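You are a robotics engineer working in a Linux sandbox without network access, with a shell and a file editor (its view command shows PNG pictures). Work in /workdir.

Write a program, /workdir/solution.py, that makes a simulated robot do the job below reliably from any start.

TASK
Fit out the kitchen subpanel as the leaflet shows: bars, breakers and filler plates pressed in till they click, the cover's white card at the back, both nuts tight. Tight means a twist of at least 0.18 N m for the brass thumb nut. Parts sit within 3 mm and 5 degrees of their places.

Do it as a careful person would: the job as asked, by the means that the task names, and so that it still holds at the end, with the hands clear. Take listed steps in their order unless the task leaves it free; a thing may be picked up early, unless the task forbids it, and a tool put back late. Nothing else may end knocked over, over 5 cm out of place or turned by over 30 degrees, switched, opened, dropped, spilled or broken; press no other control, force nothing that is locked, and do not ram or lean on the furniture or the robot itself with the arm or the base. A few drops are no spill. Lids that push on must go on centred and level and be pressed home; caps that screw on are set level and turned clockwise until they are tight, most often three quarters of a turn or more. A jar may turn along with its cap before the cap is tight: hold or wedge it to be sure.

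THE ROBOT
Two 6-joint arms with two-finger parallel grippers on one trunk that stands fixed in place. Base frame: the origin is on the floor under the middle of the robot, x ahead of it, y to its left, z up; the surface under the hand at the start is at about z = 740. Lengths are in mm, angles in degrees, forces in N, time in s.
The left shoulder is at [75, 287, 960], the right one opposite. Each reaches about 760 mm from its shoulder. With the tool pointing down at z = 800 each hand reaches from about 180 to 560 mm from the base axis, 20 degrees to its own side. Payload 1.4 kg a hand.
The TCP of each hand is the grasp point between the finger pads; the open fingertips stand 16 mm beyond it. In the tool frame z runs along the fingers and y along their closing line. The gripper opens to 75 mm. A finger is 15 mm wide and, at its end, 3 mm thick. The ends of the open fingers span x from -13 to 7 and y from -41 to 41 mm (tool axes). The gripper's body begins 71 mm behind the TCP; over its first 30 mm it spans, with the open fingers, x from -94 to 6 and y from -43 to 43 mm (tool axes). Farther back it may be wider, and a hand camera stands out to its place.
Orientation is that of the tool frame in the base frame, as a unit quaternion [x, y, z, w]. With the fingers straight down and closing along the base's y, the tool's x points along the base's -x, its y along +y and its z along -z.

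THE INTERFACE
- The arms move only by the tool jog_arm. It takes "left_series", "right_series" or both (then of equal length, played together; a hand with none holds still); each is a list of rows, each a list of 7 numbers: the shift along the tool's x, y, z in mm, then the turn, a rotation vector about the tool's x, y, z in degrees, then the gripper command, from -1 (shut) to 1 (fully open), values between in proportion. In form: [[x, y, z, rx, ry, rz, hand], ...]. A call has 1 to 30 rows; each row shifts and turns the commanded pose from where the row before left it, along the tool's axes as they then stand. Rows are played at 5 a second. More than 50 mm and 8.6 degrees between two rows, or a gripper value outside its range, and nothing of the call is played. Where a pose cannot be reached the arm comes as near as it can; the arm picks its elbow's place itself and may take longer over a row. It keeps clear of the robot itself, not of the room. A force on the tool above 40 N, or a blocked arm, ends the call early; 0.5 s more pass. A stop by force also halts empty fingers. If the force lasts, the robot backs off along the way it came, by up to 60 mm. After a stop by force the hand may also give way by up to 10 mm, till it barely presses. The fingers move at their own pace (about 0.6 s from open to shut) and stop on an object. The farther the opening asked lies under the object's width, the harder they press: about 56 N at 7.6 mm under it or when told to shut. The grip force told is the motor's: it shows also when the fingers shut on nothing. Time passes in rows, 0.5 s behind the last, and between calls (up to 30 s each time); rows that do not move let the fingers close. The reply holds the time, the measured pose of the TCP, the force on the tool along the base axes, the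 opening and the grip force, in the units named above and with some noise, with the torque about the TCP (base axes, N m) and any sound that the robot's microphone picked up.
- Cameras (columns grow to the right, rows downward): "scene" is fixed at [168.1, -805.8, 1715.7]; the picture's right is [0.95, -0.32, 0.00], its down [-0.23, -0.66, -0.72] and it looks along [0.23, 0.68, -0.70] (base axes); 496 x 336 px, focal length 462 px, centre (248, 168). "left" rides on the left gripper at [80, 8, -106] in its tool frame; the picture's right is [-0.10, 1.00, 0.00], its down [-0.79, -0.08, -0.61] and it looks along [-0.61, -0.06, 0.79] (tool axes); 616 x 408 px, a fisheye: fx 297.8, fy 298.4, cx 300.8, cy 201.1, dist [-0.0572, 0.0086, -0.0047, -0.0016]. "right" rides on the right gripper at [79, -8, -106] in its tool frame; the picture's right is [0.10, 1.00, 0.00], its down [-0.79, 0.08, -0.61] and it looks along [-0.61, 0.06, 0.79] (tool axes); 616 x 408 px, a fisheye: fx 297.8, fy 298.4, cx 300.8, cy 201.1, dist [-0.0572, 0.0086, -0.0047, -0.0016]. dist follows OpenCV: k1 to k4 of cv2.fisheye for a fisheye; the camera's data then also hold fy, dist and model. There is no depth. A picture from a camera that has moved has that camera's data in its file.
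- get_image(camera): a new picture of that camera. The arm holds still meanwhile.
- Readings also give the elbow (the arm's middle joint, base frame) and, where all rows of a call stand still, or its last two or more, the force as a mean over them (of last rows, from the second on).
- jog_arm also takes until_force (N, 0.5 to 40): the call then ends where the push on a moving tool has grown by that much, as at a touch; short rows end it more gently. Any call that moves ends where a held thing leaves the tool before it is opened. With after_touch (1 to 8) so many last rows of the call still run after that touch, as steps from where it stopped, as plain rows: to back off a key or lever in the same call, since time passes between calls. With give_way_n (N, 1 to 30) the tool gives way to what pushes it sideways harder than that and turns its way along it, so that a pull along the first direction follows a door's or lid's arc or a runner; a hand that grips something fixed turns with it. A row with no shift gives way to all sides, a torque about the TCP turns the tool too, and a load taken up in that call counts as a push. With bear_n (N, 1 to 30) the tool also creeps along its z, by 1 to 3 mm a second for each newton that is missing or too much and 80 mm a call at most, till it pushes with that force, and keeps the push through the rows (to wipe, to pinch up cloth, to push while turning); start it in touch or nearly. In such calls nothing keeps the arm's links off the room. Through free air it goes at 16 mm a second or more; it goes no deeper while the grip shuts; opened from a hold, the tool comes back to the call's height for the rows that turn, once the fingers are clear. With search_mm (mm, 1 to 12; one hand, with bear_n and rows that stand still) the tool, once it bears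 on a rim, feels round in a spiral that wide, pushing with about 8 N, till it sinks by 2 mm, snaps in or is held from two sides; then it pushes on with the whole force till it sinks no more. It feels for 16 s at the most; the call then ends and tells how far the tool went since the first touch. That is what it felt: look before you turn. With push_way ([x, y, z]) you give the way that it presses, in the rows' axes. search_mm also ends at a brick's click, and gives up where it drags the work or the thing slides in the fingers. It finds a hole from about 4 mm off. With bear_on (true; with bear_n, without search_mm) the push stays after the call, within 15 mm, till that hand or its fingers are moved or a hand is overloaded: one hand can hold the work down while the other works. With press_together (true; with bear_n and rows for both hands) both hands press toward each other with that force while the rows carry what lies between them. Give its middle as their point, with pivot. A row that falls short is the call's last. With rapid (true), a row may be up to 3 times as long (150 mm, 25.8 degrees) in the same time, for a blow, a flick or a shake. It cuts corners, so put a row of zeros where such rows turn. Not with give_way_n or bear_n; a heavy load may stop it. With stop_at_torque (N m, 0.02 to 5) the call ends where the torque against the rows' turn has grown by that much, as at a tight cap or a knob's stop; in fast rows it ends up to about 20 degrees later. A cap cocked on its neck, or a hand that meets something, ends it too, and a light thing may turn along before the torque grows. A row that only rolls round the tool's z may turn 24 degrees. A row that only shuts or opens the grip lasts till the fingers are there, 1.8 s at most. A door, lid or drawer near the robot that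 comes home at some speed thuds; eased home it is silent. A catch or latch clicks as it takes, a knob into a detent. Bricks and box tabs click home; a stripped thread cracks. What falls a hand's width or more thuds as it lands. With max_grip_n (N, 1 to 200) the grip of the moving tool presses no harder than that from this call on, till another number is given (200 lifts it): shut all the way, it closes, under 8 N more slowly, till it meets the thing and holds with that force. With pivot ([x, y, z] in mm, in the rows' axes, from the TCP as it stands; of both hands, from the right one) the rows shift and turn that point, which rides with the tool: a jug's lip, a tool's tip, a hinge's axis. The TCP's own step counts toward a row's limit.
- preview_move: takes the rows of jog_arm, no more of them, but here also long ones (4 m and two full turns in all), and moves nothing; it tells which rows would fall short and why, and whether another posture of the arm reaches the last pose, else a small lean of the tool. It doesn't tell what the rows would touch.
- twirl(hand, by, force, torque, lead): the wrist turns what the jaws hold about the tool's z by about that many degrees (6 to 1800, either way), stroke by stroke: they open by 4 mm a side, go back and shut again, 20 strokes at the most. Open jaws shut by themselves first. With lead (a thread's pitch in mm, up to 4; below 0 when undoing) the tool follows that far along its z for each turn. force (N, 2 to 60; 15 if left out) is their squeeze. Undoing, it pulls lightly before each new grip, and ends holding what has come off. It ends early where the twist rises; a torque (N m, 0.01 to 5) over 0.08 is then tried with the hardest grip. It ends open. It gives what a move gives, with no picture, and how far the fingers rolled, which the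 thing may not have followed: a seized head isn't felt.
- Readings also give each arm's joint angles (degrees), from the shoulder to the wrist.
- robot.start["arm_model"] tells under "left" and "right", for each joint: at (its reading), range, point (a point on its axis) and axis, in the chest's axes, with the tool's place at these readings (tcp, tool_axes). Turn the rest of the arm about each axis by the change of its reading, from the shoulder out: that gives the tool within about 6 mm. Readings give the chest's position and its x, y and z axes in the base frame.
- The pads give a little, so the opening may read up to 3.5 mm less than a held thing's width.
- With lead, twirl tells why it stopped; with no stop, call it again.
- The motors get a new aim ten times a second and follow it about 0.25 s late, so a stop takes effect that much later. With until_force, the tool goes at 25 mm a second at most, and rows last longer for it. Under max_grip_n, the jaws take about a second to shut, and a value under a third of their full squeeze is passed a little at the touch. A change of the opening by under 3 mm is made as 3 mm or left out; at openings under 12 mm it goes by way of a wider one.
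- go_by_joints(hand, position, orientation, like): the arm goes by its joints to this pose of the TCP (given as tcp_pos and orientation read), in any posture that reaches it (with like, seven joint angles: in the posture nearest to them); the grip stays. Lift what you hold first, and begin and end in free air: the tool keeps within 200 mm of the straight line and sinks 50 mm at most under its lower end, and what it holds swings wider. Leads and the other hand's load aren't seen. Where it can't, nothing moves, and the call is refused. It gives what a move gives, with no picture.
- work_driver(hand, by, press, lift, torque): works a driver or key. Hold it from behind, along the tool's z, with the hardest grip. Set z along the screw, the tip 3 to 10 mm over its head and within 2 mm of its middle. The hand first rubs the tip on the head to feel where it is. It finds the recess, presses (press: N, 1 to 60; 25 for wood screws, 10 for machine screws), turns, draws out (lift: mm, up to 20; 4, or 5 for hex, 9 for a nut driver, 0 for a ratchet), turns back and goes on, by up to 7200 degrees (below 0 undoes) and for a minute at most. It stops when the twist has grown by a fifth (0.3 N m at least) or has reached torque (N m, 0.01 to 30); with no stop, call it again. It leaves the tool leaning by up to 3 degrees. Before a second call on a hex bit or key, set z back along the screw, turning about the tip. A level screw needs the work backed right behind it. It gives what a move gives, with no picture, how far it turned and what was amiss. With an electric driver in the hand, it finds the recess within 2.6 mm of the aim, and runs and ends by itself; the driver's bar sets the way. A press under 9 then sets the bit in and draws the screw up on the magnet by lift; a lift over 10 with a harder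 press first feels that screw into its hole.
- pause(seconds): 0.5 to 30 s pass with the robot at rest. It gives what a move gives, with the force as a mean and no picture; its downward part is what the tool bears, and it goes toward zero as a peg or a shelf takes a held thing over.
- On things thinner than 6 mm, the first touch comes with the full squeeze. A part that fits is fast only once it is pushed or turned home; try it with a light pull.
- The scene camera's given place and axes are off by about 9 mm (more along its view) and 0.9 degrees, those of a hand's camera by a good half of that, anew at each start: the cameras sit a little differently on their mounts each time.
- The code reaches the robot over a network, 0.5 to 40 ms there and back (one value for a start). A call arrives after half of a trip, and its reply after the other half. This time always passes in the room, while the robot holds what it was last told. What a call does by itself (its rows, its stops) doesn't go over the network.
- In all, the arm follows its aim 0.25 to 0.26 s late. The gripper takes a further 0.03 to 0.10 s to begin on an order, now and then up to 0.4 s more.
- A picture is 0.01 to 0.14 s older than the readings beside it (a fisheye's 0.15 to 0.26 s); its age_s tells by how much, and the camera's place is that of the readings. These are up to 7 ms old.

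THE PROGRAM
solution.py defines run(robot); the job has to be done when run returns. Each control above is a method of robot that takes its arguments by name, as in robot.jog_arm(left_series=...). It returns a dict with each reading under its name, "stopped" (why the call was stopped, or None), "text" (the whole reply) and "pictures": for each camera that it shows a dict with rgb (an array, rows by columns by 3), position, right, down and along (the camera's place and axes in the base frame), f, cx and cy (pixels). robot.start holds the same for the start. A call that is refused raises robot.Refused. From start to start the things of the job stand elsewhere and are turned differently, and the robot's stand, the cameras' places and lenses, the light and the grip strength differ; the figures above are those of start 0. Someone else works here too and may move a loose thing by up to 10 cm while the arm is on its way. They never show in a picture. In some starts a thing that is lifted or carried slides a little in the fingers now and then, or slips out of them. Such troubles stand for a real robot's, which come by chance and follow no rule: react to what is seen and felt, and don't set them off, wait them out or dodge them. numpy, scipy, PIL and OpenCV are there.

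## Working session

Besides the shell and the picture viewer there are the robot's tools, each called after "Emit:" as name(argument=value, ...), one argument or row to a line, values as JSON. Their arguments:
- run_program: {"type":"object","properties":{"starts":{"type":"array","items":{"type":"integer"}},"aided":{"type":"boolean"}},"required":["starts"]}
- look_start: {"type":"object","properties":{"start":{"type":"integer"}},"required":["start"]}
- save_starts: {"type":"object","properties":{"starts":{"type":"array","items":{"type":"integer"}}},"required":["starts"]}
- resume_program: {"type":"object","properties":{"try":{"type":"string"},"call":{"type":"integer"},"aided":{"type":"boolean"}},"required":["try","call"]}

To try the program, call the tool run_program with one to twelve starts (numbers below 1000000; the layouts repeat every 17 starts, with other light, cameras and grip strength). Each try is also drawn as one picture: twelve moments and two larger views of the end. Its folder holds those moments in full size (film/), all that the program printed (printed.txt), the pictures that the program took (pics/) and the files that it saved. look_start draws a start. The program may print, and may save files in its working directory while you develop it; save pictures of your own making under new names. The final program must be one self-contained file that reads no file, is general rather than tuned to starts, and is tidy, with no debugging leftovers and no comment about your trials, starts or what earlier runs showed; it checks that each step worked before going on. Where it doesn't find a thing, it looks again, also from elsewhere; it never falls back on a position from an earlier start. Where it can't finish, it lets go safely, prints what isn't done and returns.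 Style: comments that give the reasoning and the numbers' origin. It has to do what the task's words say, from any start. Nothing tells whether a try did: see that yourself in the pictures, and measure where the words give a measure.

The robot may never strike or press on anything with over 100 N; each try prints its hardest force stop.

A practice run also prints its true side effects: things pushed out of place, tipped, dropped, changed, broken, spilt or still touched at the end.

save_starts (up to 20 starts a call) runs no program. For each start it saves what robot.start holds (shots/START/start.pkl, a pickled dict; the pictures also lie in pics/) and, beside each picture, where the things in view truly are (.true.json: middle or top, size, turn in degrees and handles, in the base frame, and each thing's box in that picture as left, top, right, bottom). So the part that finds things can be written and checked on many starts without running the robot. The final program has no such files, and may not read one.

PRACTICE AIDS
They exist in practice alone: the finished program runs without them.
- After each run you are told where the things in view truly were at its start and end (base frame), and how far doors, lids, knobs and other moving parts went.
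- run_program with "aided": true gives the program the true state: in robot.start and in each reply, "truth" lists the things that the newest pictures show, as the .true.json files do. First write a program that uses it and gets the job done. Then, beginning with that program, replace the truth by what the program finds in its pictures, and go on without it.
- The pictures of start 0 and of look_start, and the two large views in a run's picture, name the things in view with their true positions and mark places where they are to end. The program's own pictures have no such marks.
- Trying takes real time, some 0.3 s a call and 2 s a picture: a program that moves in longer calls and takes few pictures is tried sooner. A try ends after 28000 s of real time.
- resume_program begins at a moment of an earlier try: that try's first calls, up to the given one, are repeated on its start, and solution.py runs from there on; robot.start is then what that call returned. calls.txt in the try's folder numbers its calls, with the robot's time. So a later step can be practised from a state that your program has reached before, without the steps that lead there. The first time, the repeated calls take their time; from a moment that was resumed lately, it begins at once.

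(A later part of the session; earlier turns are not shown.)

```bash
cd /workdir; cat src/70_world.py
```

```text
# ---------------------------------------------------------------------------------------------
# The work place
# ---------------------------------------------------------------------------------------------


class Kind:
    """A sort of thing: its solids, the colours that give it away, the turns onto its other stable faces,
    the turns round its z that leave it the same, and trim that is seen but that fingers don't feel."""

    def __init__(self, solids, keys, tips=(), sameness=(0,), trim=()):
        self.shape, self.keys, self.sameness = Shape([*solids, *trim]), keys, turn(Z, sameness)
        self.core = Shape(solids) if trim else self.shape
        self.rests = np.array([shift(z=-carry(tip, self.shape.corners)[:, Z].min()) @ tip
                               for tip in (np.eye(4), *tips)])
        self.all_rests = (self.rests[:, None] @ self.sameness).reshape(-1, 4, 4)
        self.large = self.shape.radius > 100
        self.round = len(sameness) > 2  # its outline hardly changes as it tips, so each way up has to be tried
        # Large things lie flat on the bench; small ones may lean on the carrier or on each other.
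        self.slack = spread([20, 20, 0.5], [0.1, 0.1, 8]) if self.large else spread(4, 9)
        turns = turn(Z, [180]) if self.large else make_pose(Rotation.create_group("O").as_matrix(), np.zeros((24, 3)))
        self.turns = shift(*self.shape.middle) @ turns @ shift(*-self.shape.middle)

    def lean(self, poses):
        """By how many degrees poses are off the nearest way in which it can lie on flat ground."""
        return np.degrees(np.arccos(np.clip((poses[..., Z, :3] @ self.all_rests[:, Z, :3].T).max(-1), -1, 1)))

    def alike(self, poses, other):
        """Which of the poses are within a quarter of its size and 25 degrees of another."""
        apart = np.linalg.norm(carry(poses, self.shape.middle) - carry(other, self.shape.middle), axis=-1)
        traces = np.einsum("...ij,kij->...k", poses[..., :3, :3], (other @ self.sameness)[:, :3, :3])
        return (apart < self.shape.radius / 2) & (traces.max(-1) > 1 + 2 * np.cos(np.radians(25)))


BREAKERS = {"red": RED, "blue": BLUE, "green": GREEN, "yellow": YELLOW, "black": BLACK}
KINDS = {
    "enclosure": Kind(enclosure_solids(), [GREY]),
    "cover": Kind(cover_solids(), [WHITE]),
    "leaflet": Kind(leaflet_solids(), [WHITE]),
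    **{f"{name} breaker": Kind(breaker_solids(colour, 2 if colour == BLACK else 1), [colour],
                               [*turn(Y, [90, -90]), *turn(X, [90, -90])]) for name, colour in BREAKERS.items()},
    "carrier": Kind(carrier_solids(), [PLY]),
    "neutral bar": Kind(bar_solids(WHITE, STEEL, 56), [WHITE, STEEL], turn(X, [90]), (0, 180), bar_screws(56, 8)),
    "ground bar": Kind(bar_solids(GREEN, COPPER, 40), [GREEN], turn(X, [90]), (0, 180), bar_screws(40, 6)),
    "filler": Kind(filler_solids(), [WHITE], turn(Y, [90, 180]), (0, 180)),
    # Tipped by 53 degrees, a nut rests on its collar and its head.
    "nut": Kind(nut_solids(), [BRASS], turn(Y, [53, 90, 180]), np.arange(0, 360, 15)),
}
COUNTS = {"red breaker": 2, "blue breaker": 2, "filler": 2, "nut": 2}


GOOD_MATCH = 0.45  # true poses match 0.6 to 0.8 of their edges, chance ones under 0.4
Trial = collections.namedtuple("Trial", "match size belief")


class World:
    """The arms and the things, kept up to date from the pictures."""

    def __init__(self, robot):
        self.robot, self.belief = robot, Belief()
        self.arms = {side: Arm(robot, side, self.belief) for side in SIDES}
        self.things = [Thing(self.belief, name, kind)
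                       for name, kind in KINDS.items() for _ in range(COUNTS.get(name, 1))]
        self.lost, self.view = set(self.things), None  # things that have to be looked for; the latest picture
        self.enclosure, self.cover, self.carrier = (self.named(name)[0] for name in ("enclosure", "cover", "carrier"))

    @property
    def panel(self):
        """The enclosure; once the cover is on and hides it, the cover stands for both."""
        return self.enclosure.root

    def named(self, name):
        return [thing for thing in self.things if thing.name.endswith(name)]

    def known(self, but=None):
        """The things that have been seen, though some may have been moved since."""
        return [thing for thing in self.things if thing.local is not None and thing is not but]

    def found(self, but=None):
        return [thing for thing in self.known(but) if thing.root not in self.lost]

    def apart_from(self, thing):
        """The found things, without this one and what rides on it."""
        return [other for other in self.found(thing) if other.root is not thing]

    def evidence(self, thing, views):
        return [Evidence(view, self.apart_from(thing), thing.kind) for view in views]

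    def fit(self, view, thing, pose, cover):
        camera = inverse(view.pose)
        others = [Body(other.shape, camera @ other.pose) for other in self.known(thing)
                  if other.root not in self.lost or other.root is thing]
        return Fit(view, Body(thing.shape, camera @ pose), others + view.fingers(), cover + spread(0.1, 0.05))

    def take_in(self, view, things=None):
        """Correct the belief by all things that the view shows, the largest in the picture first."""
        view.arm.recall(view.read)
        fits, camera = {}, view.pose[:3, 3]
        for thing in sorted(things or self.found(), key=lambda t: np.linalg.norm(t.middle - camera) / t.shape.radius):
            self.belief.loosen(thing, spread(0.05, np.degrees(0.05 / thing.shape.radius)))  # the models' own error
            cover, distance = self.belief.doubt(thing.rows_from(view.arm)), np.linalg.norm(thing.middle - camera)
            starts = [(thing.pose, cover)]
            if thing.kind.large and np.sqrt(np.trace(cover[:3, :3])) > distance / 60:
                # With over 5 px of doubt an edge may be taken for its neighbour, so the colours have a say too.
                climbed = climb(self.evidence(thing, [view]), thing.shape, thing.pose, 2 * cover, 1200, 140, 12)
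                narrow = np.linalg.inv(np.linalg.inv(cover) + np.linalg.inv(spread(4, 1.5)))
                starts += [(climbed, cover), (climbed, narrow), (thing.pose, narrow)]
            tries = [(self.fit(view, thing, pose, doubt), pose) for pose, doubt in starts]
            fit, pose = max(tries, key=lambda pair: pair[0].match)
            fits[thing], start = fit, step_of(inverse(thing.pose) @ pose, thing.shape.middle)
            least = 0.5 if len(starts) > 1 else 0.3 if thing.parent is view.arm else 0.38  # a held part lies in shade
            if fit.size > 12 and fit.match > least and fit.surprise < 60:
                self.belief.update(thing.rows_from(view.arm), fit.information, fit.pull + fit.information @ start)
        return fits

    def take_bearings(self, view):
        """After a long move the camera may be so far off that one edge is taken for the next; all things tell it."""
        about, camera = view.pose[:3, 3], inverse(view.pose)
        bodies = {thing: Body(thing.shape, camera @ thing.pose) for thing in self.found()}
        rows = self.enclosure.twist_rows(about) - view.arm.twist_rows(about)
        if np.trace(self.belief.doubt(rows)[:3, :3]) < 1:
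            return
        edges = {}
        for thing, body in bodies.items():
            if thing.root.parent is None:
                others = [other for other in bodies.values() if other is not body]
                edges[thing] = Edges(view, body, others + view.fingers(), 120)
        edges = {thing: some for thing, some in edges.items() if len(some.trust)}
        if sum(some.trust.sum() for some in edges.values()) > 40:
            jacobian = np.vstack([some.jacobian @ np.linalg.inv(thing.twist_map(about))
                                  for thing, some in edges.items()])
            trust = np.hstack([some.trust for some in edges.values()])
            offsets, strengths, _ = zip(*[some.scan(24) for some in edges.values()])
            step = search_step(jacobian, trust, offsets[0], np.vstack(strengths), 3 * self.belief.doubt(rows))
            information = jacobian.T @ (jacobian * trust[:, None]) * 4 / trust.sum()  # as four points good to a pixel
            self.belief.update(rows, information, information @ step)

    def glance(self, arm):
        """Take a picture in; gives the fit of each thing."""
        view, held = arm.picture(), arm.held
        self.view = view
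        self.take_bearings(view)
        if held:
            # Every picture shows a held part from the same side and so has the same small bias, which must not add up.
            if held.as_gripped is not None:
                held.put(held.as_gripped, arm, held.sliding(0.9))
            if self.follow(held):
                held.as_gripped = None
        fits = self.take_in(view)
        if held and held.as_gripped is None:
            held.as_gripped = held.local
        return fits

    def look(self, arm, reach=280):
        """Glance. Of the things within reach, follow those that have shifted and note those that are gone."""
        before, fits = self.belief.snapshot(), self.glance(arm)
        resting = [fit for thing, fit in fits.items() if thing.root.parent is None]
        if sum(fit.size * (fit.match - 0.4) for fit in resting) < -2:
            # When nothing fits, the camera is at fault: the arm still swayed, or it is farther off than usual.
            self.belief.restore(before)
            arm.wait(3)
            arm.doubt_more()
            fits = self.glance(arm)
        view = self.view
        for thing in self.known():
            distance = np.linalg.norm(thing.middle - view.pose[:3, 3])
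            if thing.parent is None and distance < reach + thing.shape.radius / 2:
                fit = fits.get(thing) or self.fit(view, thing, thing.pose, thing.sliding(0.5))
                if fit.size > 20 and fit.match < 0.45 and self.follow(thing):
                    fits.update(self.take_in(view, [other for other in self.known() if other.root is thing]))
                    fit = fits[thing]
                least = 0.15 if thing is self.carrier else 0.3  # plywood on wood hardly shows
                if fit.size > 20 and fit.match < least:
                    self.lost.add(thing)
                elif fit.size > 20 and fit.match > 0.55:
                    self.lost.discard(thing)
        return fits

    def follow(self, thing):
        """Adopt a pose some mm away if that matches the latest picture clearly better."""
        tight, poses, lead = self.fit(self.view, thing, thing.pose, thing.sliding(0.8)), [thing.pose], 0.08
        if thing.parent is self.view.arm:  # it may have slid between the pads by the 5 mm from one edge to the next
            slides = shift([4, -4, 0, 0], 0, [0, 0, 4, -4])
            poses, lead = [thing.pose, *thing.parent.pose @ slides @ thing.local], 0.04
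            if thing.kind.large and tight.match < GOOD_MATCH:
                poses += self.swivelled(thing)
        fits = [(self.fit(self.view, thing, pose, thing.sliding(1.5 if k else 4)), pose)
                for k, pose in enumerate(poses)]
        wide, pose = max(fits, key=lambda pair: pair[0].match * (pair[0].size > tight.size / 2))
        if wide.match < max(tight.match + lead + 4 / (wide.size + 1), 0.42 + lead) or wide.size <= tight.size / 2:
            return False
        thing.correct(step_of(inverse(thing.pose) @ pose @ nudge(wide.step, thing.shape.middle), thing.shape.middle))
        self.belief.loosen(thing, thing.sliding(2))
        return True

    def swivelled(self, thing):
        """Poses that the colours suggest for a load that may have spun round its knob, and drooped."""
        knob, evidence = shift(*carry(inverse(thing.local), (0, 0, 8))), self.evidence(thing, [self.view])
        cover = thing.doubt_in(thing.pose @ knob, spread(3, [6, 6, 12]))
        return [climb(evidence, thing.shape, pose, cover, 1200, 140, 12)
                for pose in thing.pose @ knob @ turn(Z, np.arange(-60, 61, 30)) @ inverse(knob)]

    def trial(self, thing, pose, views, wide):
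        """Suppose a thing to be at a pose and take in the views: how well its edges match, and the belief then."""
        before, present = self.belief.snapshot(), [(arm, arm.read) for arm in self.arms.values()]
        thing.put(pose if thing.parent is None else inverse(thing.parent.pose) @ pose, thing.parent, wide)
        fits = [self.take_in(view, [thing])[thing] for view in views]
        for arm, read in present:
            arm.recall(read)
        after = self.belief.snapshot()
        self.belief.restore(before)
        size = sum(fit.size for fit in fits)
        return Trial(sum(fit.match * fit.size for fit in fits) / (size + 20), size, after)

    def choose(self, thing, options, views, wide):
        """Adopt the pose whose edges match best, with some regard for its colours' gain, if it matches well enough."""
        trials = [self.trial(thing, pose, views, wide) for pose, _ in options]
        most = max(gain for _, gain in options)
        upright = 0.08 if thing.local is None else 0.04  # most parts are laid out upright; a dropped one lies anyhow
        merits = [trial.match + gain / most + upright * (pose[Z, Z] > 0.95)
                  for trial, (pose, gain) in zip(trials, options)]
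        best = trials[np.argmax(merits)]
        if most <= 0 or best.match < GOOD_MATCH:
            return False
        self.belief.restore(best.belief)
        self.lost.discard(thing)
        thing.as_gripped = None
        self.settle(thing)
        return True

    def ground(self, thing):
        """The height of what lies under a thing's middle."""
        depth = cast(thing.middle, np.array([[0, 0, -1.0]]), self.apart_from(thing))[0]
        return max(thing.middle[Z] - depth[0], TABLE)

    def settle(self, thing):
        """If a loose thing seems to lie flat on what is under it, or on the carrier's board, it does so exactly."""
        doubt, rest = np.diag(self.belief.doubt(thing.twist_rows(thing.middle))) ** 0.5, thing.nearest_rest()
        lean = np.abs(thing.pose[:2, :3] @ rest[Z, :3]) / (3 * doubt[[4, 3]] + 1.3 / thing.shape.radius)
        for floor in (self.ground(thing), TABLE + BOARD) if thing.parent is None and lean.max() < 1 else ():
            if abs(floor + carry(rest, thing.shape.middle)[Z] - thing.middle[Z]) < 3 * doubt[Z] + 2:
                return thing.lay(rest, floor)

    def near_things(self, points):
        """Which points are within 80 mm of something that has been found, and so on the bench."""
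        near = [np.abs(carry(inverse(thing.pose), points) - thing.shape.middle)
                < thing.shape.high - thing.shape.middle + 80 for thing in self.found()]
        return np.all(near, -1).any(0) & in_work_area(points)

    def locate(self, thing, views, floors):
        """Find a thing anywhere in these views; else among the others, since the floor may outdo it in its colour."""
        kind, evidence = thing.kind, self.evidence(thing, views)
        if kind.large:
            floors = [TABLE + RIM * (thing is self.panel is self.cover)]
        for area in [in_work_area] if kind.large else [in_work_area, self.near_things]:
            poses, tries = np.vstack([guesses(evidence, kind, key, floors, area) for key in kind.keys]), 3
            while len(poses) and tries:
                options = candidates(evidence, kind, poses)
                if kind.large and thing.local is not None:  # alike either way round, but no shove turns it so far
                    options = [(pose if pose[:3, X] @ thing.pose[:3, X] > 0 else pose @ kind.turns[0], gain)
                               for pose, gain in options]
                near = [piece.view for piece in nearest_views(evidence, kind.shape, options[0][0], 7)]
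                if self.choose(thing, options, near, kind.slack / 4):
                    return True
                apart = np.linalg.norm(carry(poses - options[0][0], kind.shape.middle), axis=1)
                poses, tries = poses[apart > kind.shape.radius], tries - 1
        return False

    def reconsider(self, thing):
        """Seen from close by, is it perhaps turned otherwise than was thought? Edges and colours must both say so."""
        kind, pose, views = thing.kind, thing.pose, [self.view]
        evidence = self.evidence(thing, views)
        options = candidates(evidence, kind, np.array([pose, *pose @ kind.turns]))
        gain = ranked(evidence, kind, [pose], 1200)[1][0]
        kept = self.trial(thing, pose, views, thing.sliding(0.8) + spread(0.3, 0.3))
        rivals = [self.trial(thing, rival, views, kind.slack / 16) for rival, more in options
                  if more > gain + abs(gain) / 10 and (kept.match < GOOD_MATCH or not kind.alike(rival, pose))]
        best = max(rivals, key=lambda trial: trial.match, default=kept)
        lead = 0.05 if thing.as_gripped is None else 0.15  # what a hand has carried is known well
        if best.match > max(kept.match + lead, GOOD_MATCH) and best.size > kept.size / 2:
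            self.belief.restore(best.belief)
            self.lost.discard(thing)

    def locate_first(self, views):
        """Find the enclosure while the cameras may still be 5 degrees off, so that no two views agree on its place."""
        thing, options = self.enclosure, []
        for view in views:
            evidence = self.evidence(thing, [view])
            poses = guesses(evidence, thing.kind, GREY, [TABLE])
            if len(poses):
                options.append((*candidates(evidence, thing.kind, poses)[0], view))
        if not options:
            return
        trials, doubts = [], self.belief.cover.copy()
        for pose, _, first in sorted(options, key=lambda option: -option[1])[:3]:
            views = sorted(views, key=lambda view: (view.arm is not first.arm, abs(view.angles - first.angles).sum()))
            trials.append((self.trial(thing, pose, views, 2 * thing.kind.slack), views))
        best, views = max(trials, key=lambda pair: pair[0].match)
        # Once more from the best estimates but with the first doubts, so that no early mistake lingers.
        self.belief.restore((doubts, best.belief[1]))
        flat = shift(*thing.pose[:2, 3], TABLE) @ turn(Z, heading(thing.pose[:3, X]))
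        best = self.trial(thing, flat, views, 2 * thing.kind.slack)
        if best.match > GOOD_MATCH:
            self.belief.restore(best.belief)
            self.lost.discard(thing)

    def locate_carrier(self, views):
        """The carrier is hardly told from the bench by colour, but the breakers that stand on it mark its cells."""
        standing = [thing.pose for thing in self.named("breaker") if thing not in self.lost and thing.pose[Z, Z] > 0.97]
        options = []
        for pose, cell, way in itertools.product(standing, CELLS, (90, -90)):
            pose = shift(*pose[:2, 3], TABLE) @ turn(Z, heading(pose[:3, X]) + way) @ shift(*-cell)
            apart = np.linalg.norm(carry(inverse(pose), np.array(standing)[:, :3, 3])[:, None, :2] - CELLS, axis=2)
            options.append((pose, 20 + np.exp(-((apart.min(1) / 8) ** 2)).sum()))
        options.sort(key=lambda option: -option[1])
        options = [(pose, gain) for k, (pose, gain) in enumerate(options)
                   if gain > options[0][1] - 1.2 and all(gap(pose, other)[0] > 15 for other, _ in options[:k])]
        return bool(options) and self.choose(self.carrier, options[:8], views, spread([5, 5, 0.3], [0.05, 0.05, 1.5]))
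```

```bash
cd /workdir; cat src/90_job.py
```

```text
# ---------------------------------------------------------------------------------------------
# The job
# ---------------------------------------------------------------------------------------------

# A part's place in the enclosure's frame, and heights over it (mm): where the part is clear of its
# neighbours, where it is 4 mm clear of its own pins, stab or studs, and where it rests once it has found them.
Seat = collections.namedtuple("Seat", "name pose clear hover rests clicks")
COVER_TOP = RIM + 2.5
# The slots as the leaflet shows them; the double breaker takes 1 and 2.
BREAKER_SLOTS = {1.5: "black", 3: "red", 4: "red", 5: "yellow", 7: "blue", 8: "green", 9: "blue"}
FILLER_SLOTS = (6, 10)
NUT_RESTS = 5.5  # height at which a nut meets its stud's thread, whose pitch is 1 mm
STROKE_STEP = 7.5  # degrees by which a nut is turned in one row; the limit is 8.6


def leaflet_steps(way):
    """The seats, step by step; way (1 or -1) is the direction in which the row of breakers grows."""
    def slot(number, height):
        return shift((number - 5.5) * SLOT_PITCH, 0, height)

    return [
        [Seat(name, shift(0, y, 4), 26, 12, 1.3, True) for name, y in (("neutral bar", 66), ("ground bar", -66))],
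        [Seat(BREAKER_SLOTS[number] + " breaker", slot(number, 8.5), 72, 13, 1.3, True)
         for number in sorted(BREAKER_SLOTS)[::way]],
        [Seat("cover", shift(z=RIM), 34, 20, 0, False)],
        [Seat("nut", shift(*k * STUD, COVER_TOP), 31, 17, NUT_RESTS, False) for k in (-1, 1)],
        [Seat("filler", slot(number, COVER_TOP - 7), 32, 18, 1.3, True) for number in FILLER_SLOTS],
    ]


class Fitter(Handler):
    def offset(self, thing, place):
        """How far a part's foot is at most to the side of its place in the enclosure, and how high it is over it."""
        foot = np.vstack([thing.shape.middle, thing.shape.corners[thing.shape.corners[:, Z] < 0.5]])
        off = carry(inverse(self.enclosure.pose) @ thing.pose, foot) - carry(place, foot)
        return np.linalg.norm(off[1:, :2], axis=1).max(), off[0, Z]

    def over(self, arm, place, height, aside=0):
        """The tool's pose that holds the part so high over its place."""
        return self.enclosure.pose @ shift(aside, 0, height) @ place @ inverse(arm.held.local)

    def line_up(self, arm, place, hover):
        """Come down in stairs, correcting at each: friction lets a small move land true only while the arm sinks."""
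        for slack in np.linspace(1.3, 2.4, 12):  # the parts' lead-ins take 2 mm
            height = self.offset(arm.held, place)[1]
            if height < hover + 1:
                height = hover + 22
                arm.line(self.over(arm, place, height))
            height = np.clip(height - 4, hover - 1, hover + 9)
            arm.line(self.over(arm, place, height))
            self.check(arm, self.panel)
            aside, height = self.offset(arm.held, place)
            if aside > 14:
                raise Setback(f"the {arm.held.name} has caught on something, or slid in the fingers")
            # What goes over a stud has next to no lead-in, so it mustn't drift on the last stretch.
            if aside < slack and (height < hover + 2.5 or arm.held.name not in ("cover", "nut")):
                return

    def insert(self, arm, seat, place):
        """Set the held part on its seat. A light push lets its lead-in find the way; only then comes the firm one."""
        thing, hover = arm.held, seat.hover
        # Breakers stand 1.4 mm apart. One comes down 4 mm from its neighbour; between two, it is lined up over them.
        apart = [other.local[X, 3] - place[X, 3] for other in self.named("breaker") if other.parent is self.enclosure]
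        sides = [np.sign(x) for x in apart if abs(x) < 30 and seat.name.endswith("breaker")]
        aside, hover = -4 * sum(sides), 62 if len(sides) == 2 else seat.hover
        planned = thing.local
        self.travel(arm, self.over(arm, place, seat.clear, aside))
        self.check(arm, self.panel)
        if gap(planned, thing.local)[1] > 10:
            raise Setback(f"the {thing.name} has turned in the fingers")
        if seat.name == "nut":  # being round, it would swivel in a light grip as it touches down
            arm.set_opening(0, FULL_GRIP)
        arm.line(self.over(arm, place, seat.clear, aside))
        self.check(arm, self.panel)
        if aside:
            arm.home_in(self.over(arm, place, seat.clear - 4, aside), 2.5, 1)
            arm.line(self.over(arm, place, hover + 12, aside))
            self.check(arm, self.panel)
        arm.clicked = False
        # What is seen may be a millimetre off, so further tries aim a little to each side. A nut is so small that
        # along the line of sight it may be three.
        sight = turn(Z, heading((thing.middle - self.view.pose[:3, 3]) @ self.enclosure.pose[:3, :3]))
        aims = [(0, 0), (0, 0), (1.5, 0), (-1.5, 0), (0, 1.3), (0, -1.3), (3, 0), (-3, 0)]
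        for x, y in aims if seat.name == "nut" else aims[:-2]:
            aim = shift(*carry(sight, (x, y, 0))) @ place
            self.line_up(arm, aim, hover)
            arm.follow([self.over(arm, aim, seat.rests - 10)], 5)  # 10 mm too deep makes a push of about 4 N
            self.belief.loosen(self.panel, self.panel.sliding(0.3))
            self.check(arm, self.panel)
            aside, height = self.offset(thing, place)
            arm.ease()
            if seat.clicks and aside < 4:
                self.push_home(arm, seat, place, len(sides) == 2)
            if not arm.held or (arm.clicked if seat.clicks else aside < 4 and height < seat.rests + 4):
                return self.leave_seated(arm, thing, seat, place)
            arm.line(shift(z=hover + 18 - height) @ arm.pose)
        return False

    def push_home(self, arm, seat, place, between_two):
        """Clips take up to 25 N. A part that is two degrees aslant doesn't click, so the last push rocks it.
        One that hangs on its lead-in is first rocked gently, since a firm push would drive it down with a jolt."""
        for force, rock, lowest, highest in ((10, 2.5, 2.5, 6), (24, 0, -np.inf, 6), (30, 2.5, -np.inf, 3)):
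            if not arm.clicked and lowest < self.offset(arm.held, place)[1] - seat.rests < highest:
                arm.press(force, rock)
                self.belief.loosen(self.panel, self.panel.sliding(force / 30))
        # The fingers may have come to rest on what is around it. A filler in its hole can safely be let go,
        # and so can a breaker between two others. That one is pressed beside its handle.
        highest, spot = (11, (0, -8, BREAKER_TOP)) if between_two else (seat.rests + 1.2, (0, -4, FILLER_TOP))
        if (between_two or seat.name == "filler") and not arm.clicked and self.offset(arm.held, place)[1] < highest:
            self.check(arm, self.panel)
            if np.less(self.offset(arm.held, place), (2.5, highest)).all():
                self.let_go(arm, self.enclosure)
                self.thumb(arm, place @ shift(*spot))

    def thumb(self, arm, spot):
        """Press on a spot of the panel with the shut fingertips. Out of the grip, a part is free to lie down flat."""
        tips = np.array(list(itertools.product(FINGER[0, 1:3], (-2.7, 2.7), [FINGER_TIP]))) @ arm.pose[:3, :3].T
        lowest = np.average(tips, 0, np.exp(tips[:, Z].min() - tips[:, Z]))
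        hand = make_pose(arm.pose[:3, :3], -lowest)

        def tool(height):
            return shift(*carry(self.enclosure.pose @ spot, (0, 0, height))) @ hand

        arm.line(tool(30))
        arm.set_opening(0)
        for force in (24, 32):
            if not arm.clicked:
                arm.line(tool(24))
                for height in (16, 12):  # the breakers' handles stand 10 mm higher
                    self.check(arm, self.panel)
                    arm.line(tool(height))
                arm.follow([tool(-6)], 5)
                arm.ease()
                arm.press(force, 0)

    def leave_seated(self, arm, thing, seat, place):
        """Let go and look. A click vouches for a part; any other counts as loose again unless it is seen to sit."""
        if arm.held:
            self.let_go(arm, self.enclosure)
        place = place @ shift(z=0 if seat.clicks else seat.rests)
        thing.put(place, self.enclosure, spread(0.4, np.degrees(0.5 / thing.shape.radius)))
        arm.line(shift(z=30) @ arm.pose)
        self.rise(arm)
        fit = self.look(arm)[thing]
        if not arm.clicked if seat.clicks else fit.size > 20 and fit.match < 0.35:
            thing.hand_over(None, thing.sliding(3))
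            self.lost.add(thing)
        return True

    def longest_stroke(self, nut):
        """The arm, and the tool's poses round a nut (in the enclosure's frame), that turn it the farthest clockwise."""
        terrain, yaws, table = Terrain(self.known(nut)), np.arange(360, 0, -STROKE_STEP), grasps("nut")
        closed = np.full(len(yaws), NUT_WIDTH)
        # It keeps 4 degrees from the joints' limits if that leaves a stroke of 100 degrees; else any stroke has to do.
        for room, shortest in ((4, 14), (2.5, 4)):
            options = []
            for grasp in table.pose[(table.family == 0) & (table.pose[:, Z, Z] < -0.6)]:
                tools = shift(*nut.local[:2, 3], COVER_TOP) @ turn(Z, yaws) @ grasp
                free = terrain.crowding(self.enclosure.pose @ tools, closed, closed + GAPE, 3) < np.inf
                for arm in self.arms.values():
                    fine = free & (strain(arm, self.enclosure.pose @ tools, NUT_RESTS, room) < np.inf)
                    runs = np.cumprod([np.roll(fine, -k) for k in range(len(yaws) - 1)], 0).sum(0)
                    if runs.max() >= shortest:  # an upright hand and a deep grip count too
                        merit = runs.max() - 10 * grasp[Z, Z] - grasp[Z, 3] / 3
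                        options.append((merit, arm, np.roll(tools, -runs.argmax(), 0)[:min(runs.max(), 28)]))
            if options:
                return max(options, key=lambda option: option[0])[1:]
        raise Setback("a stud is out of reach")

    def tighten(self, nut):
        """Turn it stroke by stroke till it is down on the cover and the twist has grown to 0.3 N m."""
        arm, stroke = self.longest_stroke(nut)

        def tools(lift=0):
            return list(self.enclosure.pose @ shift(z=lift + max(nut.local[Z, 3] - COVER_TOP, 0)) @ stroke)

        self.rise(arm)
        arm.set_opening(NUT_WIDTH + GAPE, wait=False)
        self.travel(arm, tools()[0])
        self.check(arm, self.panel)
        self.descend(arm, lambda height: tools(height)[0], 18, self.panel)
        stops = 0
        for _ in range(int(3600 / (STROKE_STEP * (len(stroke) - 1))) + 4):  # six turns bring it down; ten are allowed
            arm.set_opening(0)
            if abs(arm.opening + 0.5 - NUT_WIDTH) > 3:
                arm.set_opening(NUT_WIDTH + GAPE)
                raise Setback("the fingers didn't close on the nut as expected")
            stops = 0 if arm.follow(tools()[1:], may_stop=True, stop_at_torque=0.3) else stops + 1
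            arm.set_opening(NUT_WIDTH + GAPE)
            reached = np.argmin([gap(arm.pose, tool)[1] for tool in tools()])
            nut.local = shift(z=-min(STROKE_STEP * reached / 360, max(nut.local[Z, 3] - COVER_TOP, 0))) @ nut.local
            self.belief.loosen(nut, spread([0, 0, 0.3], 0))
            self.belief.loosen(self.panel, self.panel.sliding(0.5))
            self.check(arm, self.panel)
            # One stop may be a snag. Tight is what stops the next stroke too, within its first 60 degrees.
            if stops > 1 and reached <= 8 and nut.local[Z, 3] < COVER_TOP + 2:
                return
            arm.follow(tools()[reached::-1])
            arm.home_in(tools()[0], 2, 1)
        raise Setback("the nut doesn't get tight")

    def next_hop(self, thing, seat, failures):
        router = Router(self, thing, failures)
        hop = router.hop_to_seat(self.enclosure.pose @ seat.pose @ thing.kind.sameness, seat.clear - 14)
        if hop is None and thing.pose[Z, Z] < -0.5:
            hop = router.hop_onto_side()
        if hop is None and thing.name.endswith("bar") and thing.pose[Z, Z] < 0.5:
            hop = router.hop_upright()
        return hop

    def advance(self, thing, hop, seat, failures):
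        """Do the next half of a hop: take the part, or bring it. A grasp that fails gets dearer for the next plan."""
        arm = hop.arm
        if thing.parent is None:
            failures[arm, hop.family] += 1
            taken = self.take(thing, hop, self.things if failures["change"] < 2 else [thing])
            failures[arm, hop.family] -= 0.7 if taken else 1
            failures["change"] += not taken
            failures[arm, -1] = 0
        elif hop.final:
            places = seat.pose @ thing.kind.sameness
            place = min(places, key=lambda place: gap(self.enclosure.pose @ place, hop.target)[1])
            if not self.insert(arm, seat, place):
                failures[arm, -1] = 1
                raise Setback("it doesn't go home")
        else:
            self.set_down(arm, hop.target)

    def choose_part(self, seat, failures):
        """The part for a seat, with its next hop: the one in hand, else the nearest loose one that can be brought."""
        held = [arm.held for arm in self.arms.values() if arm.held]
        loose = [thing for thing in self.named(seat.name) if thing.parent is None and thing not in self.lost]
        for thing in held or sorted(loose, key=lambda thing: np.linalg.norm(thing.middle - self.enclosure.middle)):
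            if thing.name == seat.name and (hop := self.next_hop(thing, seat, failures)):
                return thing, hop
        failures["plan"] += 1
        for thing in held:
            self.put_back(thing.parent)
        for thing in () if held else loose:  # perhaps it was misjudged from afar
            self.lost.add(thing)
            self.find_in(thing, self.views_of(thing.middle))
        if not loose + held and failures["plan"] == 1:
            self.survey()
        raise Setback(f"no way to bring a {seat.name} to its place")

    def occupant(self, seat):
        return next((thing for thing in self.named(seat.name) if thing.parent is self.enclosure
                     and np.linalg.norm((thing.local - seat.pose)[:2, 3]) < 9), None)

    def install(self, seat, failures):
        """One step toward getting the seat its part; tells whether that is done."""
        if not self.occupant(seat):
            self.advance(*self.choose_part(seat, failures), seat, failures)
        thing = self.occupant(seat)
        if thing and seat.name == "nut":
            self.tighten(thing)
        if thing is self.cover:
            thing.hand_over(None, 0)
            self.enclosure.hand_over(thing, 0)
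        return thing is not None

    def within_easy_reach(self, seat):
        """Whether some grasp gets a part to the seat with a lean of 30 degrees at most and room in the joints."""
        goals = self.enclosure.pose @ seat.pose @ KINDS[seat.name].sameness[:2]
        tools = (goals[:, None] @ grasps(seat.name).pose).reshape(-1, 4, 4)
        upright = tools[tools[:, Z, Z] < -0.86]
        return any(np.isfinite(strain(arm, upright, seat.clear, 3)).any() for arm in self.arms.values())

    def plan_pull(self, arm):
        """Where the shut fingers can hook behind a wall (in the enclosure's frame), and how far they can pull."""
        enclosure, terrain = self.enclosure, Terrain(self.known())
        around = Terrain([other for other in self.known() if other.root is not enclosure])
        outward, foot = unit((enclosure.middle - arm.base[:3, 3])[:2]), carry(enclosure.pose, skin(enclosure.shape))
        # The fingers' flat front starts 6 mm from the wall and reaches 25 mm below its rim.
        walls = enclosure.shape.high[[X, Y, X, Y]]
        hooks = turn(Z, [0, 90, 180, 270]) @ shift(14 - walls, 0, RIM - 25 + FINGER_TIP) @ DOWN
        hooks = sorted(hooks, key=lambda hook: (enclosure.pose @ hook)[:2, X] @ outward)
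        for hook, length in itertools.product(hooks, (45, 35, 25, 15)):
            tools, way = enclosure.pose @ hook @ shift([0, length + 6]), (enclosure.pose @ hook)[:3, X] * (1, 1, 0)
            if (way[:2] @ outward < -0.4 and around.clearance(foot + length * way, around.ROOMY) > -2
                    and strain(arm, tools).max() + terrain.crowding(tools[:1], np.zeros(1), np.zeros(1))[0] < np.inf):
                return hook, length
        return None, 0

    def draw_near(self, seats, failures):
        """If a seat is far off, pull the open enclosure a little nearer; tells whether that is done with."""
        enclosure, arm = self.enclosure, self.nearest_arm(self.enclosure.middle)
        if self.panel is not enclosure or failures["pull"] > 1 or all(map(self.within_easy_reach, seats)):
            return True
        hook, length = self.plan_pull(arm)
        if not length:
            return True
        failures["pull"] += 1
        self.rise(arm)
        arm.set_opening(0, wait=False)
        self.travel(arm, enclosure.pose @ hook)
        self.check(arm, enclosure)
        self.descend(arm, lambda height: shift(z=height) @ enclosure.pose @ hook, 32, enclosure)
        start = enclosure.pose @ hook
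        end, way = start @ shift(length + 6), start[:3, X] * (1, 1, 0)
        for _ in range(6):  # the wrist gives way by 6 mm for each newton, and each further move adds to the pull
            if gap(arm.pose, end)[0] < 6 or not arm.follow([end], 5, may_stop=True):
                break
        arm.ease()
        enclosure.local = shift(*max((arm.pose - start)[:3, 3] @ way - 6, 0) * way) @ enclosure.local
        self.belief.loosen(enclosure, enclosure.sliding(5))
        arm.line(shift(z=40) @ enclosure.pose @ hook)
        self.rise(arm)
        self.look(arm)
        arm.set_opening(75)
        return False

    def shut_in(self, thing):
        """Whether the panel, once its cover is on, would keep both hands from a loose thing close behind it."""
        if thing in self.lost or np.abs(carry(inverse(self.enclosure.pose), thing.middle)[:2]).max() > 300:
            return False
        router = Router(self, thing, collections.Counter())
        router.terrain = Terrain([Body(self.cover.shape, self.enclosure.pose @ shift(z=RIM + 5))])
        return np.isinf(router.costs_at(thing.pose, router.margins, 15)).all()

    def fetch(self, thing, failures):
        """One step toward bringing out a thing that would be shut in; tells whether that is done."""
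        if thing.parent is None and not self.shut_in(thing):
            return True
        hop = Router(self, thing, failures).hop_into_the_open()
        if hop is None:
            raise Setback(f"no way to fetch the {thing.name}")
        self.advance(thing, hop, None, failures)
        return False

    def leaves_gap(self, seat):
        """Whether a breaker here would have an empty slot between it and the others on its side of slot 6."""
        x, divide = seat.pose[X, 3], SLOT_PITCH / 2
        apart = [abs(other.local[X, 3] - x) for other in self.named("breaker")
                 if other.parent is self.enclosure and (other.local[X, 3] < divide) == (x < divide)]
        return seat.name.endswith("breaker") and min(apart, default=0) > 30

    def fill(self, seats, later):
        """Do one step of the leaflet; gives the seats that are left empty. Within it the order is free, so a hemmed-in
        part may wait. But there is little room for fingers between two breakers, so a gap is a last resort."""
        tries = dict.fromkeys(range(len(seats)), 0)
        while open_seats := [k for k in tries if tries[k] < 3]:
            k = min(open_seats, key=lambda k: tries[k] + 1.5 * self.leaves_gap(seats[k]))
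            if tries[k] or len(tries) == len(seats):
                self.persist(functools.partial(self.draw_near, [seats[k] for k in tries] + later), 1)
            tries[k] += 1
            if self.persist(functools.partial(self.install, seats[k]), 1 + 2 * tries[k]):
                del tries[k]
        return [seats[k] for k in tries]

    def work(self):
        """Gives the seats that are left empty."""
        self.insist(self.survey)
        if self.lost & {self.enclosure, self.cover}:
            return sum(leaflet_steps(1), [])
        for thing in self.named("nut") + self.named("filler"):
            self.persist(functools.partial(self.fetch, thing), 3)
        outward = self.enclosure.middle - self.nearest_arm(self.enclosure.middle).base[:3, 3]
        steps = leaflet_steps(1 if outward[:2] @ self.enclosure.pose[:2, X] > 0 else -1)
        while steps:
            steps[0] = self.fill(steps[0], sum(steps[1:], []))
            if steps[0]:
                break
            steps.pop(0)
        return sum(steps, [])


def run(robot):
    fitter = Fitter(robot)
    missing = fitter.work()
    for arm in fitter.arms.values():
        fitter.insist(fitter.park, arm)
    print("Not done: " + ", ".join(seat.name for seat in missing) if missing else "The subpanel is fitted out.")
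```

```bash
cd /workdir; cat src/85_handle.py
```

```text
# ---------------------------------------------------------------------------------------------
# Moving about, looking for things, taking and leaving them
# ---------------------------------------------------------------------------------------------

CRUISE = 850.0  # the lowest point of hand and load travels this high; the tallest parts stand up to 822
# The left hand's views of the bench, mirrored for the right: heading and distance from the shoulder, roll, lean.
SURVEY = [(-45, 330, 0, 5), (-35, 370, 80, 20), (-20, 420, 0, -20), (-10, 300, 0, 5), (-15, 370, -80, 20),
          (20, 370, 80, 20), (30, 330, 0, 5)]


def posture(arm, direction, distance, roll=0, lean=0, height=0):
    side = SIDES[arm.side]
    place = arm.base @ turn(Z, side * direction) @ shift(distance, 0, height)
    return place @ turn(Z, side * roll) @ turn(Y, lean) @ DOWN


class Handler(World):
    def __init__(self, robot):
        super().__init__(robot)
        self.active = set(self.arms.values())  # the arms that are not parked
        self.sought = set()  # lost things that have been looked for in vain

    # ----- free moves

    def raised(self, arm, tool):
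        height = CRUISE + 40 * (arm.held is self.cover)  # should it slide in the fingers, its far end droops
        return arm.drawn_in(shift(z=max(height - carry(tool, arm.outline())[:, Z].min(), 0)) @ tool)

    def rise(self, arm):
        top = self.raised(arm, arm.pose)
        lift = top[Z, 3] - arm.pose[Z, 3]
        if lift > 12:
            arm.follow([shift(z=0.4 * lift) @ arm.pose, top])

    def swing(self, arm, tool):
        """Go up, and over to above this pose, by the first of ever wider detours that is clear."""
        self.rise(arm)
        terrain, outline = Terrain([thing for thing in self.known() if thing.root is not arm.held]), arm.outline()[::3]
        ends, routes = [arm.pose, self.raised(arm, tool)], []
        for up, back in ((0, 0), (50, 0), (40, 70), (100, 70), (60, 140), (60, -60)):
            vias = [shift(*back * unit(arm.base[:2, 3] - end[:2, 3]), up) @ end for end in ends if up]
            angles = arm.swing_angles(vias + ends[1:], 25 if arm.held is self.cover else 44)
            clear = terrain.clearance(carry(arm.rough_poses(angles), outline), terrain.WIDE)
            routes.append((min(clear.min() - min(clear[0], clear[-1], 20) + 5, 0), angles))
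            if routes[-1][0] == 0:
                break
        path = tool_pose(arm.base, max(routes, key=lambda route: route[0])[1])
        arm.play([*path[1:], *4 * [path[-1]]])  # after a long swing the arm needs a second to settle

    def park(self, arm):
        if arm in self.active:
            self.swing(arm, posture(arm, 30, 260))
            self.active.discard(arm)

    def travel(self, arm, tool):
        for other in self.active - {arm}:
            self.park(other)
        self.active.add(arm)
        self.swing(arm, tool)

    # ----- finding things

    def tour(self, arm, scatter=0.0):
        views, random = [], np.random.default_rng(round(10 * scatter))
        for values in SURVEY[:: -1 if arm not in self.active else 1]:
            varied = values + scatter * random.uniform(-1, 1, 4) * (10, 30, 25, 10)
            self.travel(arm, posture(arm, *varied, height=-40 * scatter))
            views.append(arm.picture())
        return views

    def survey(self):
        """Look over the whole bench with both hands, and again from other places while anything is missing."""
        for scatter in (0, 0.7, 1):
            views = []
            for arm in self.arms.values():
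                if not arm.held:
                    views += self.tour(arm, scatter)
                    if arm.mount is arm.given_mount:
                        arm.find_mount(views[-4:])
            if self.enclosure.local is None:
                self.locate_first(views)
            for thing in self.things:
                if thing in self.lost and self.enclosure.local is not None:
                    self.find_in(thing, views)
            if not self.lost - {self.carrier, *self.named("leaflet")} and (scatter or not self.lost):
                break
        self.sought = set(self.lost)

    def find_in(self, thing, views):
        if thing is self.carrier and self.locate_carrier(views):
            return True
        floors = (0, BOARD) if thing.local is None else (0, BOARD, BOARD, RIM)  # what was dropped may lie on the panel
        return self.locate(thing, views, TABLE + np.array(floors))

    def views_of(self, point):
        """Three views of a place from about 300 mm. A loaded hand keeps its bearing, so as not to swing the load."""
        arm, views = self.nearest_arm(point), []
        out = point - arm.base[:3, 3]
        if arm.held:
            tools = [turn(Z, angle) @ inverse(arm.base) @ self.raised(arm, arm.pose) for angle in (0, 10, -10)]
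            tools = [shift(z=50) @ arm.base @ tool for tool in tools]
        else:
            lean = np.clip((np.linalg.norm(out[:2]) - 480) / 7, 0, 30)
            tools = turn(Z, heading(out)) @ turn(Y, -lean) @ turn(Z, [-60, 0, 60]) @ DOWN
            tools = shift(*point[:2], TABLE) @ tools @ shift(40, 0, -180)
        for tool in tools:
            self.travel(arm, tool)
            self.look(arm, 400)
            views.append(self.view)
        return views

    def nearest_arm(self, point):
        return min(self.arms.values(), key=lambda arm: (not arm.held, np.linalg.norm(point - arm.base[:3, 3])))

    def recover(self):
        """Find what has newly been lost: near where it was last, else anywhere on the bench."""
        self.sought &= self.lost
        for thing in self.known():
            if thing in self.lost - self.sought:
                views = self.views_of(thing.middle)
                for other in self.known():
                    if other in self.lost:
                        self.find_in(other, views)
        if self.lost - self.sought - {self.carrier, *self.named("leaflet")}:
            self.survey()
        self.sought = set(self.lost)

    def check(self, arm, needed):
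        """Look, and give up the present step if the thing that it needs has been moved."""
        self.look(arm)
        if needed in self.lost:
            raise Setback(f"the {needed.name} isn't where it was")

    # ----- taking and leaving

    def descend(self, arm, tool, clear, needed=None):
        """From above down to the pose that tool gives for a height of 0. The aim is mended where all is clear."""
        for height in clear + np.array([8, 4, 0]):
            arm.line(tool(height))
            self.check(arm, needed)
            if np.linalg.norm((arm.pose - tool(height))[:2, 3]) < 3:
                break
        arm.line(tool(5))
        arm.line(tool(0))
        if arm.home_in(tool(0), 1.6, 2) > (12 if arm.held else 5):  # a part may be left a little off, or let drop
            raise Setback("the hand didn't get down")

    def take(self, thing, hop, heeded):
        """Pick the thing up. Gives False, with nothing touched, if a close look shows that it has shifted,
        or that one of the heeded things is gone, which may now be in the way."""
        arm, planned = hop.arm, thing.pose
        self.rise(arm)
        arm.set_opening(hop.opening, wait=False)
        self.travel(arm, planned @ hop.approach)
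        self.belief.loosen(thing, thing.sliding(1.0))
        self.look(arm)
        if not thing.kind.large:
            self.reconsider(thing)
            self.settle(thing)
        shifted = np.greater(gap(planned @ hop.approach, thing.pose @ hop.approach), (6, 8)).any()
        if shifted or set(heeded) & (self.lost - self.sought):
            return False
        tip = carry(thing.pose @ hop.approach, (0, 0, FINGER_TIP))
        depth, back = carry(thing.pose, thing.shape.corners)[:, Z].max() - tip[Z], -(thing.pose @ hop.approach)[:2, Z]

        def tool(height):
            # A leaning hand keeps back till the last 7 mm, lest a fingertip land on a shoulder of the part.
            return shift(*min(height, 7) * back, height) @ thing.pose @ hop.approach

        self.descend(arm, tool, depth + 6, thing)
        # Closing, the pads centre the part and lay it along them; in their own plane it stays as it was.
        step = step_of(inverse(arm.pose) @ thing.pose @ hop.grasp, (0, 0, 10)) * (1, 0, 1, 0, 1, 0)
        skew = gap(hop.grasp, hop.approach)[1]
        arm.set_opening(0, FULL_GRIP if thing.kind.large else LIGHT_GRIP)
        width = arm.opening
        if width < 4 or abs(width + 0.3 - hop.width) > 5 + skew / 5:
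            self.belief.loosen(thing, thing.sliding(3))
            arm.set_opening(hop.opening)
            raise Setback(f"the fingers closed to {width:.0f} mm on the {thing.name}, not {hop.width:.0f}")
        arm.held, arm.taken_at, thing.as_gripped = thing, (arm.pose, thing.pose), None
        thing.put(nudge(step, (0, 0, 10)) @ inverse(hop.grasp), arm, spread(skew / 6, skew / 4))
        self.belief.loosen(thing, thing.sliding(2 if thing.kind.large else 0.9))
        self.rise(arm)
        self.look(arm)
        if skew > 5 or self.fit(self.view, thing, thing.pose, thing.sliding(0.5)).match < 0.35:
            self.reconsider(thing)
            thing.as_gripped = thing.local
        return True

    def let_go(self, arm, parent=None):
        thing, arm.held = arm.held, None
        thing.hand_over(parent, spread(1, np.degrees(1.5 / thing.shape.radius)))
        if parent is None:  # it falls onto its nearest stable face, and its middle swings aside as it does
            rest = thing.nearest_rest()
            swing = 8 * np.linalg.norm(thing.pose[:2, :3] @ rest[Z, :3])
            self.belief.loosen(thing, thing.doubt_in(shift(*thing.middle), spread([swing, swing, 100], [20, 20, 0])))
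            thing.lay(rest, self.ground(thing))
            self.belief.loosen(thing, spread(0.7, np.degrees(1 / thing.shape.radius)))
        arm.set_opening(arm.opening + GAPE)

    def ride_down(self, arm):
        """A held bar stands on the edge of one end. The other rides down on the lower finger as the fingers open,
        and slides off it as the hand tips forward and backs away."""
        thing, grasp, pose = arm.held, inverse(arm.held.local), arm.held.pose
        raised, lower, slope = np.sign(pose[Z, X]), -np.sign(arm.pose[Z, Y]), np.degrees(np.arcsin(pose[Z, X]))
        end = raised * thing.shape.high[X]
        flat = shift(*carry(pose, (-end, 0, 0))) @ turn(Z, heading(pose[:3, X])) @ shift(end)
        tip = carry(grasp, (0, lower * arm.opening / 2, FINGER_TIP))
        hand = shift(*-tip) @ grasp @ shift(y=lower * (arm.opening - 50) / 2)  # as seen from the lower fingertip
        arm.held = None
        thing.hand_over(None, 0)
        thing.put(flat, None, thing.sliding(4))
        arm.set_opening(50, wait=False)
        tools = np.array([flat @ shift(*tip + (raised * back, 0, 4)) @ turn(Y, -slope - raised * tipped) @ hand
                          for back, tipped in ((0, 0), (22, 25))])
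        room = Terrain(self.known(thing)).clearance(carry(tools, arm.outline()), Terrain.TIGHT)
        arm.follow(list(shift(z=np.maximum(-room, 0)) @ tools), 10)

    def set_down(self, arm, spot):
        thing = arm.held
        self.travel(arm, spot @ inverse(thing.local))
        self.look(arm)
        self.descend(arm, lambda height: shift(z=height - 1) @ spot @ inverse(thing.local), 16)
        arm.ease()
        if thing.kind.lean(spot) > 20:
            self.ride_down(arm)
        else:
            self.let_go(arm)
        arm.line(arm.pose @ shift(z=-20))
        self.rise(arm)
        self.look(arm)
        if thing.kind.round:  # only views from several sides tell whether it has stayed that way up
            self.lost.add(thing)
        elif thing in self.lost and not thing.kind.large:
            self.reconsider(thing)
        self.settle(thing)

    def put_back(self, arm):
        """Leave the held part where it was taken. If a small one has turned in the hand, the soft arm gives way."""
        if arm.held:
            tool = arm.taken_at[1] @ inverse(arm.held.local) if arm.held.kind.large else arm.taken_at[0]
            self.travel(arm, tool)
            arm.line(shift(z=25) @ tool)
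            arm.follow([shift(z=-2) @ tool], 6, may_stop=True)
            arm.ease()
            self.lost.add(arm.held)
            self.let_go(arm)
            self.rise(arm)

    # ----- carrying on after setbacks

    def note(self, setback):
        print(f"Setback: {setback}")
        for arm in self.arms.values():
            if arm.held and arm.opening < 4:
                self.lost.add(arm.held)
                self.insist(self.let_go, arm, tries=1)

    def insist(self, action, *arguments, tries=3):
        for _ in range(tries):
            try:
                return action(*arguments)
            except (Setback, np.linalg.LinAlgError) as setback:
                self.note(setback)

    def persist(self, step, patience):
        """Repeat a step till it tells that it is done, or till it has met so many setbacks; then empty the hands."""
        failures = collections.Counter()
        for _ in range(30):
            try:
                if self.panel in self.lost or not any(arm.held for arm in self.arms.values()):
                    self.recover()
                if self.panel in self.lost:
                    self.sought.discard(self.panel)
                    patience -= 3
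                    raise Setback("the panel isn't found")
                if step(failures):
                    return True
            except (Setback, np.linalg.LinAlgError) as setback:
                self.note(setback)
                patience -= 1
                if patience < 0:
                    break
        for arm in self.arms.values():
            self.insist(self.put_back, arm)
        return False
```

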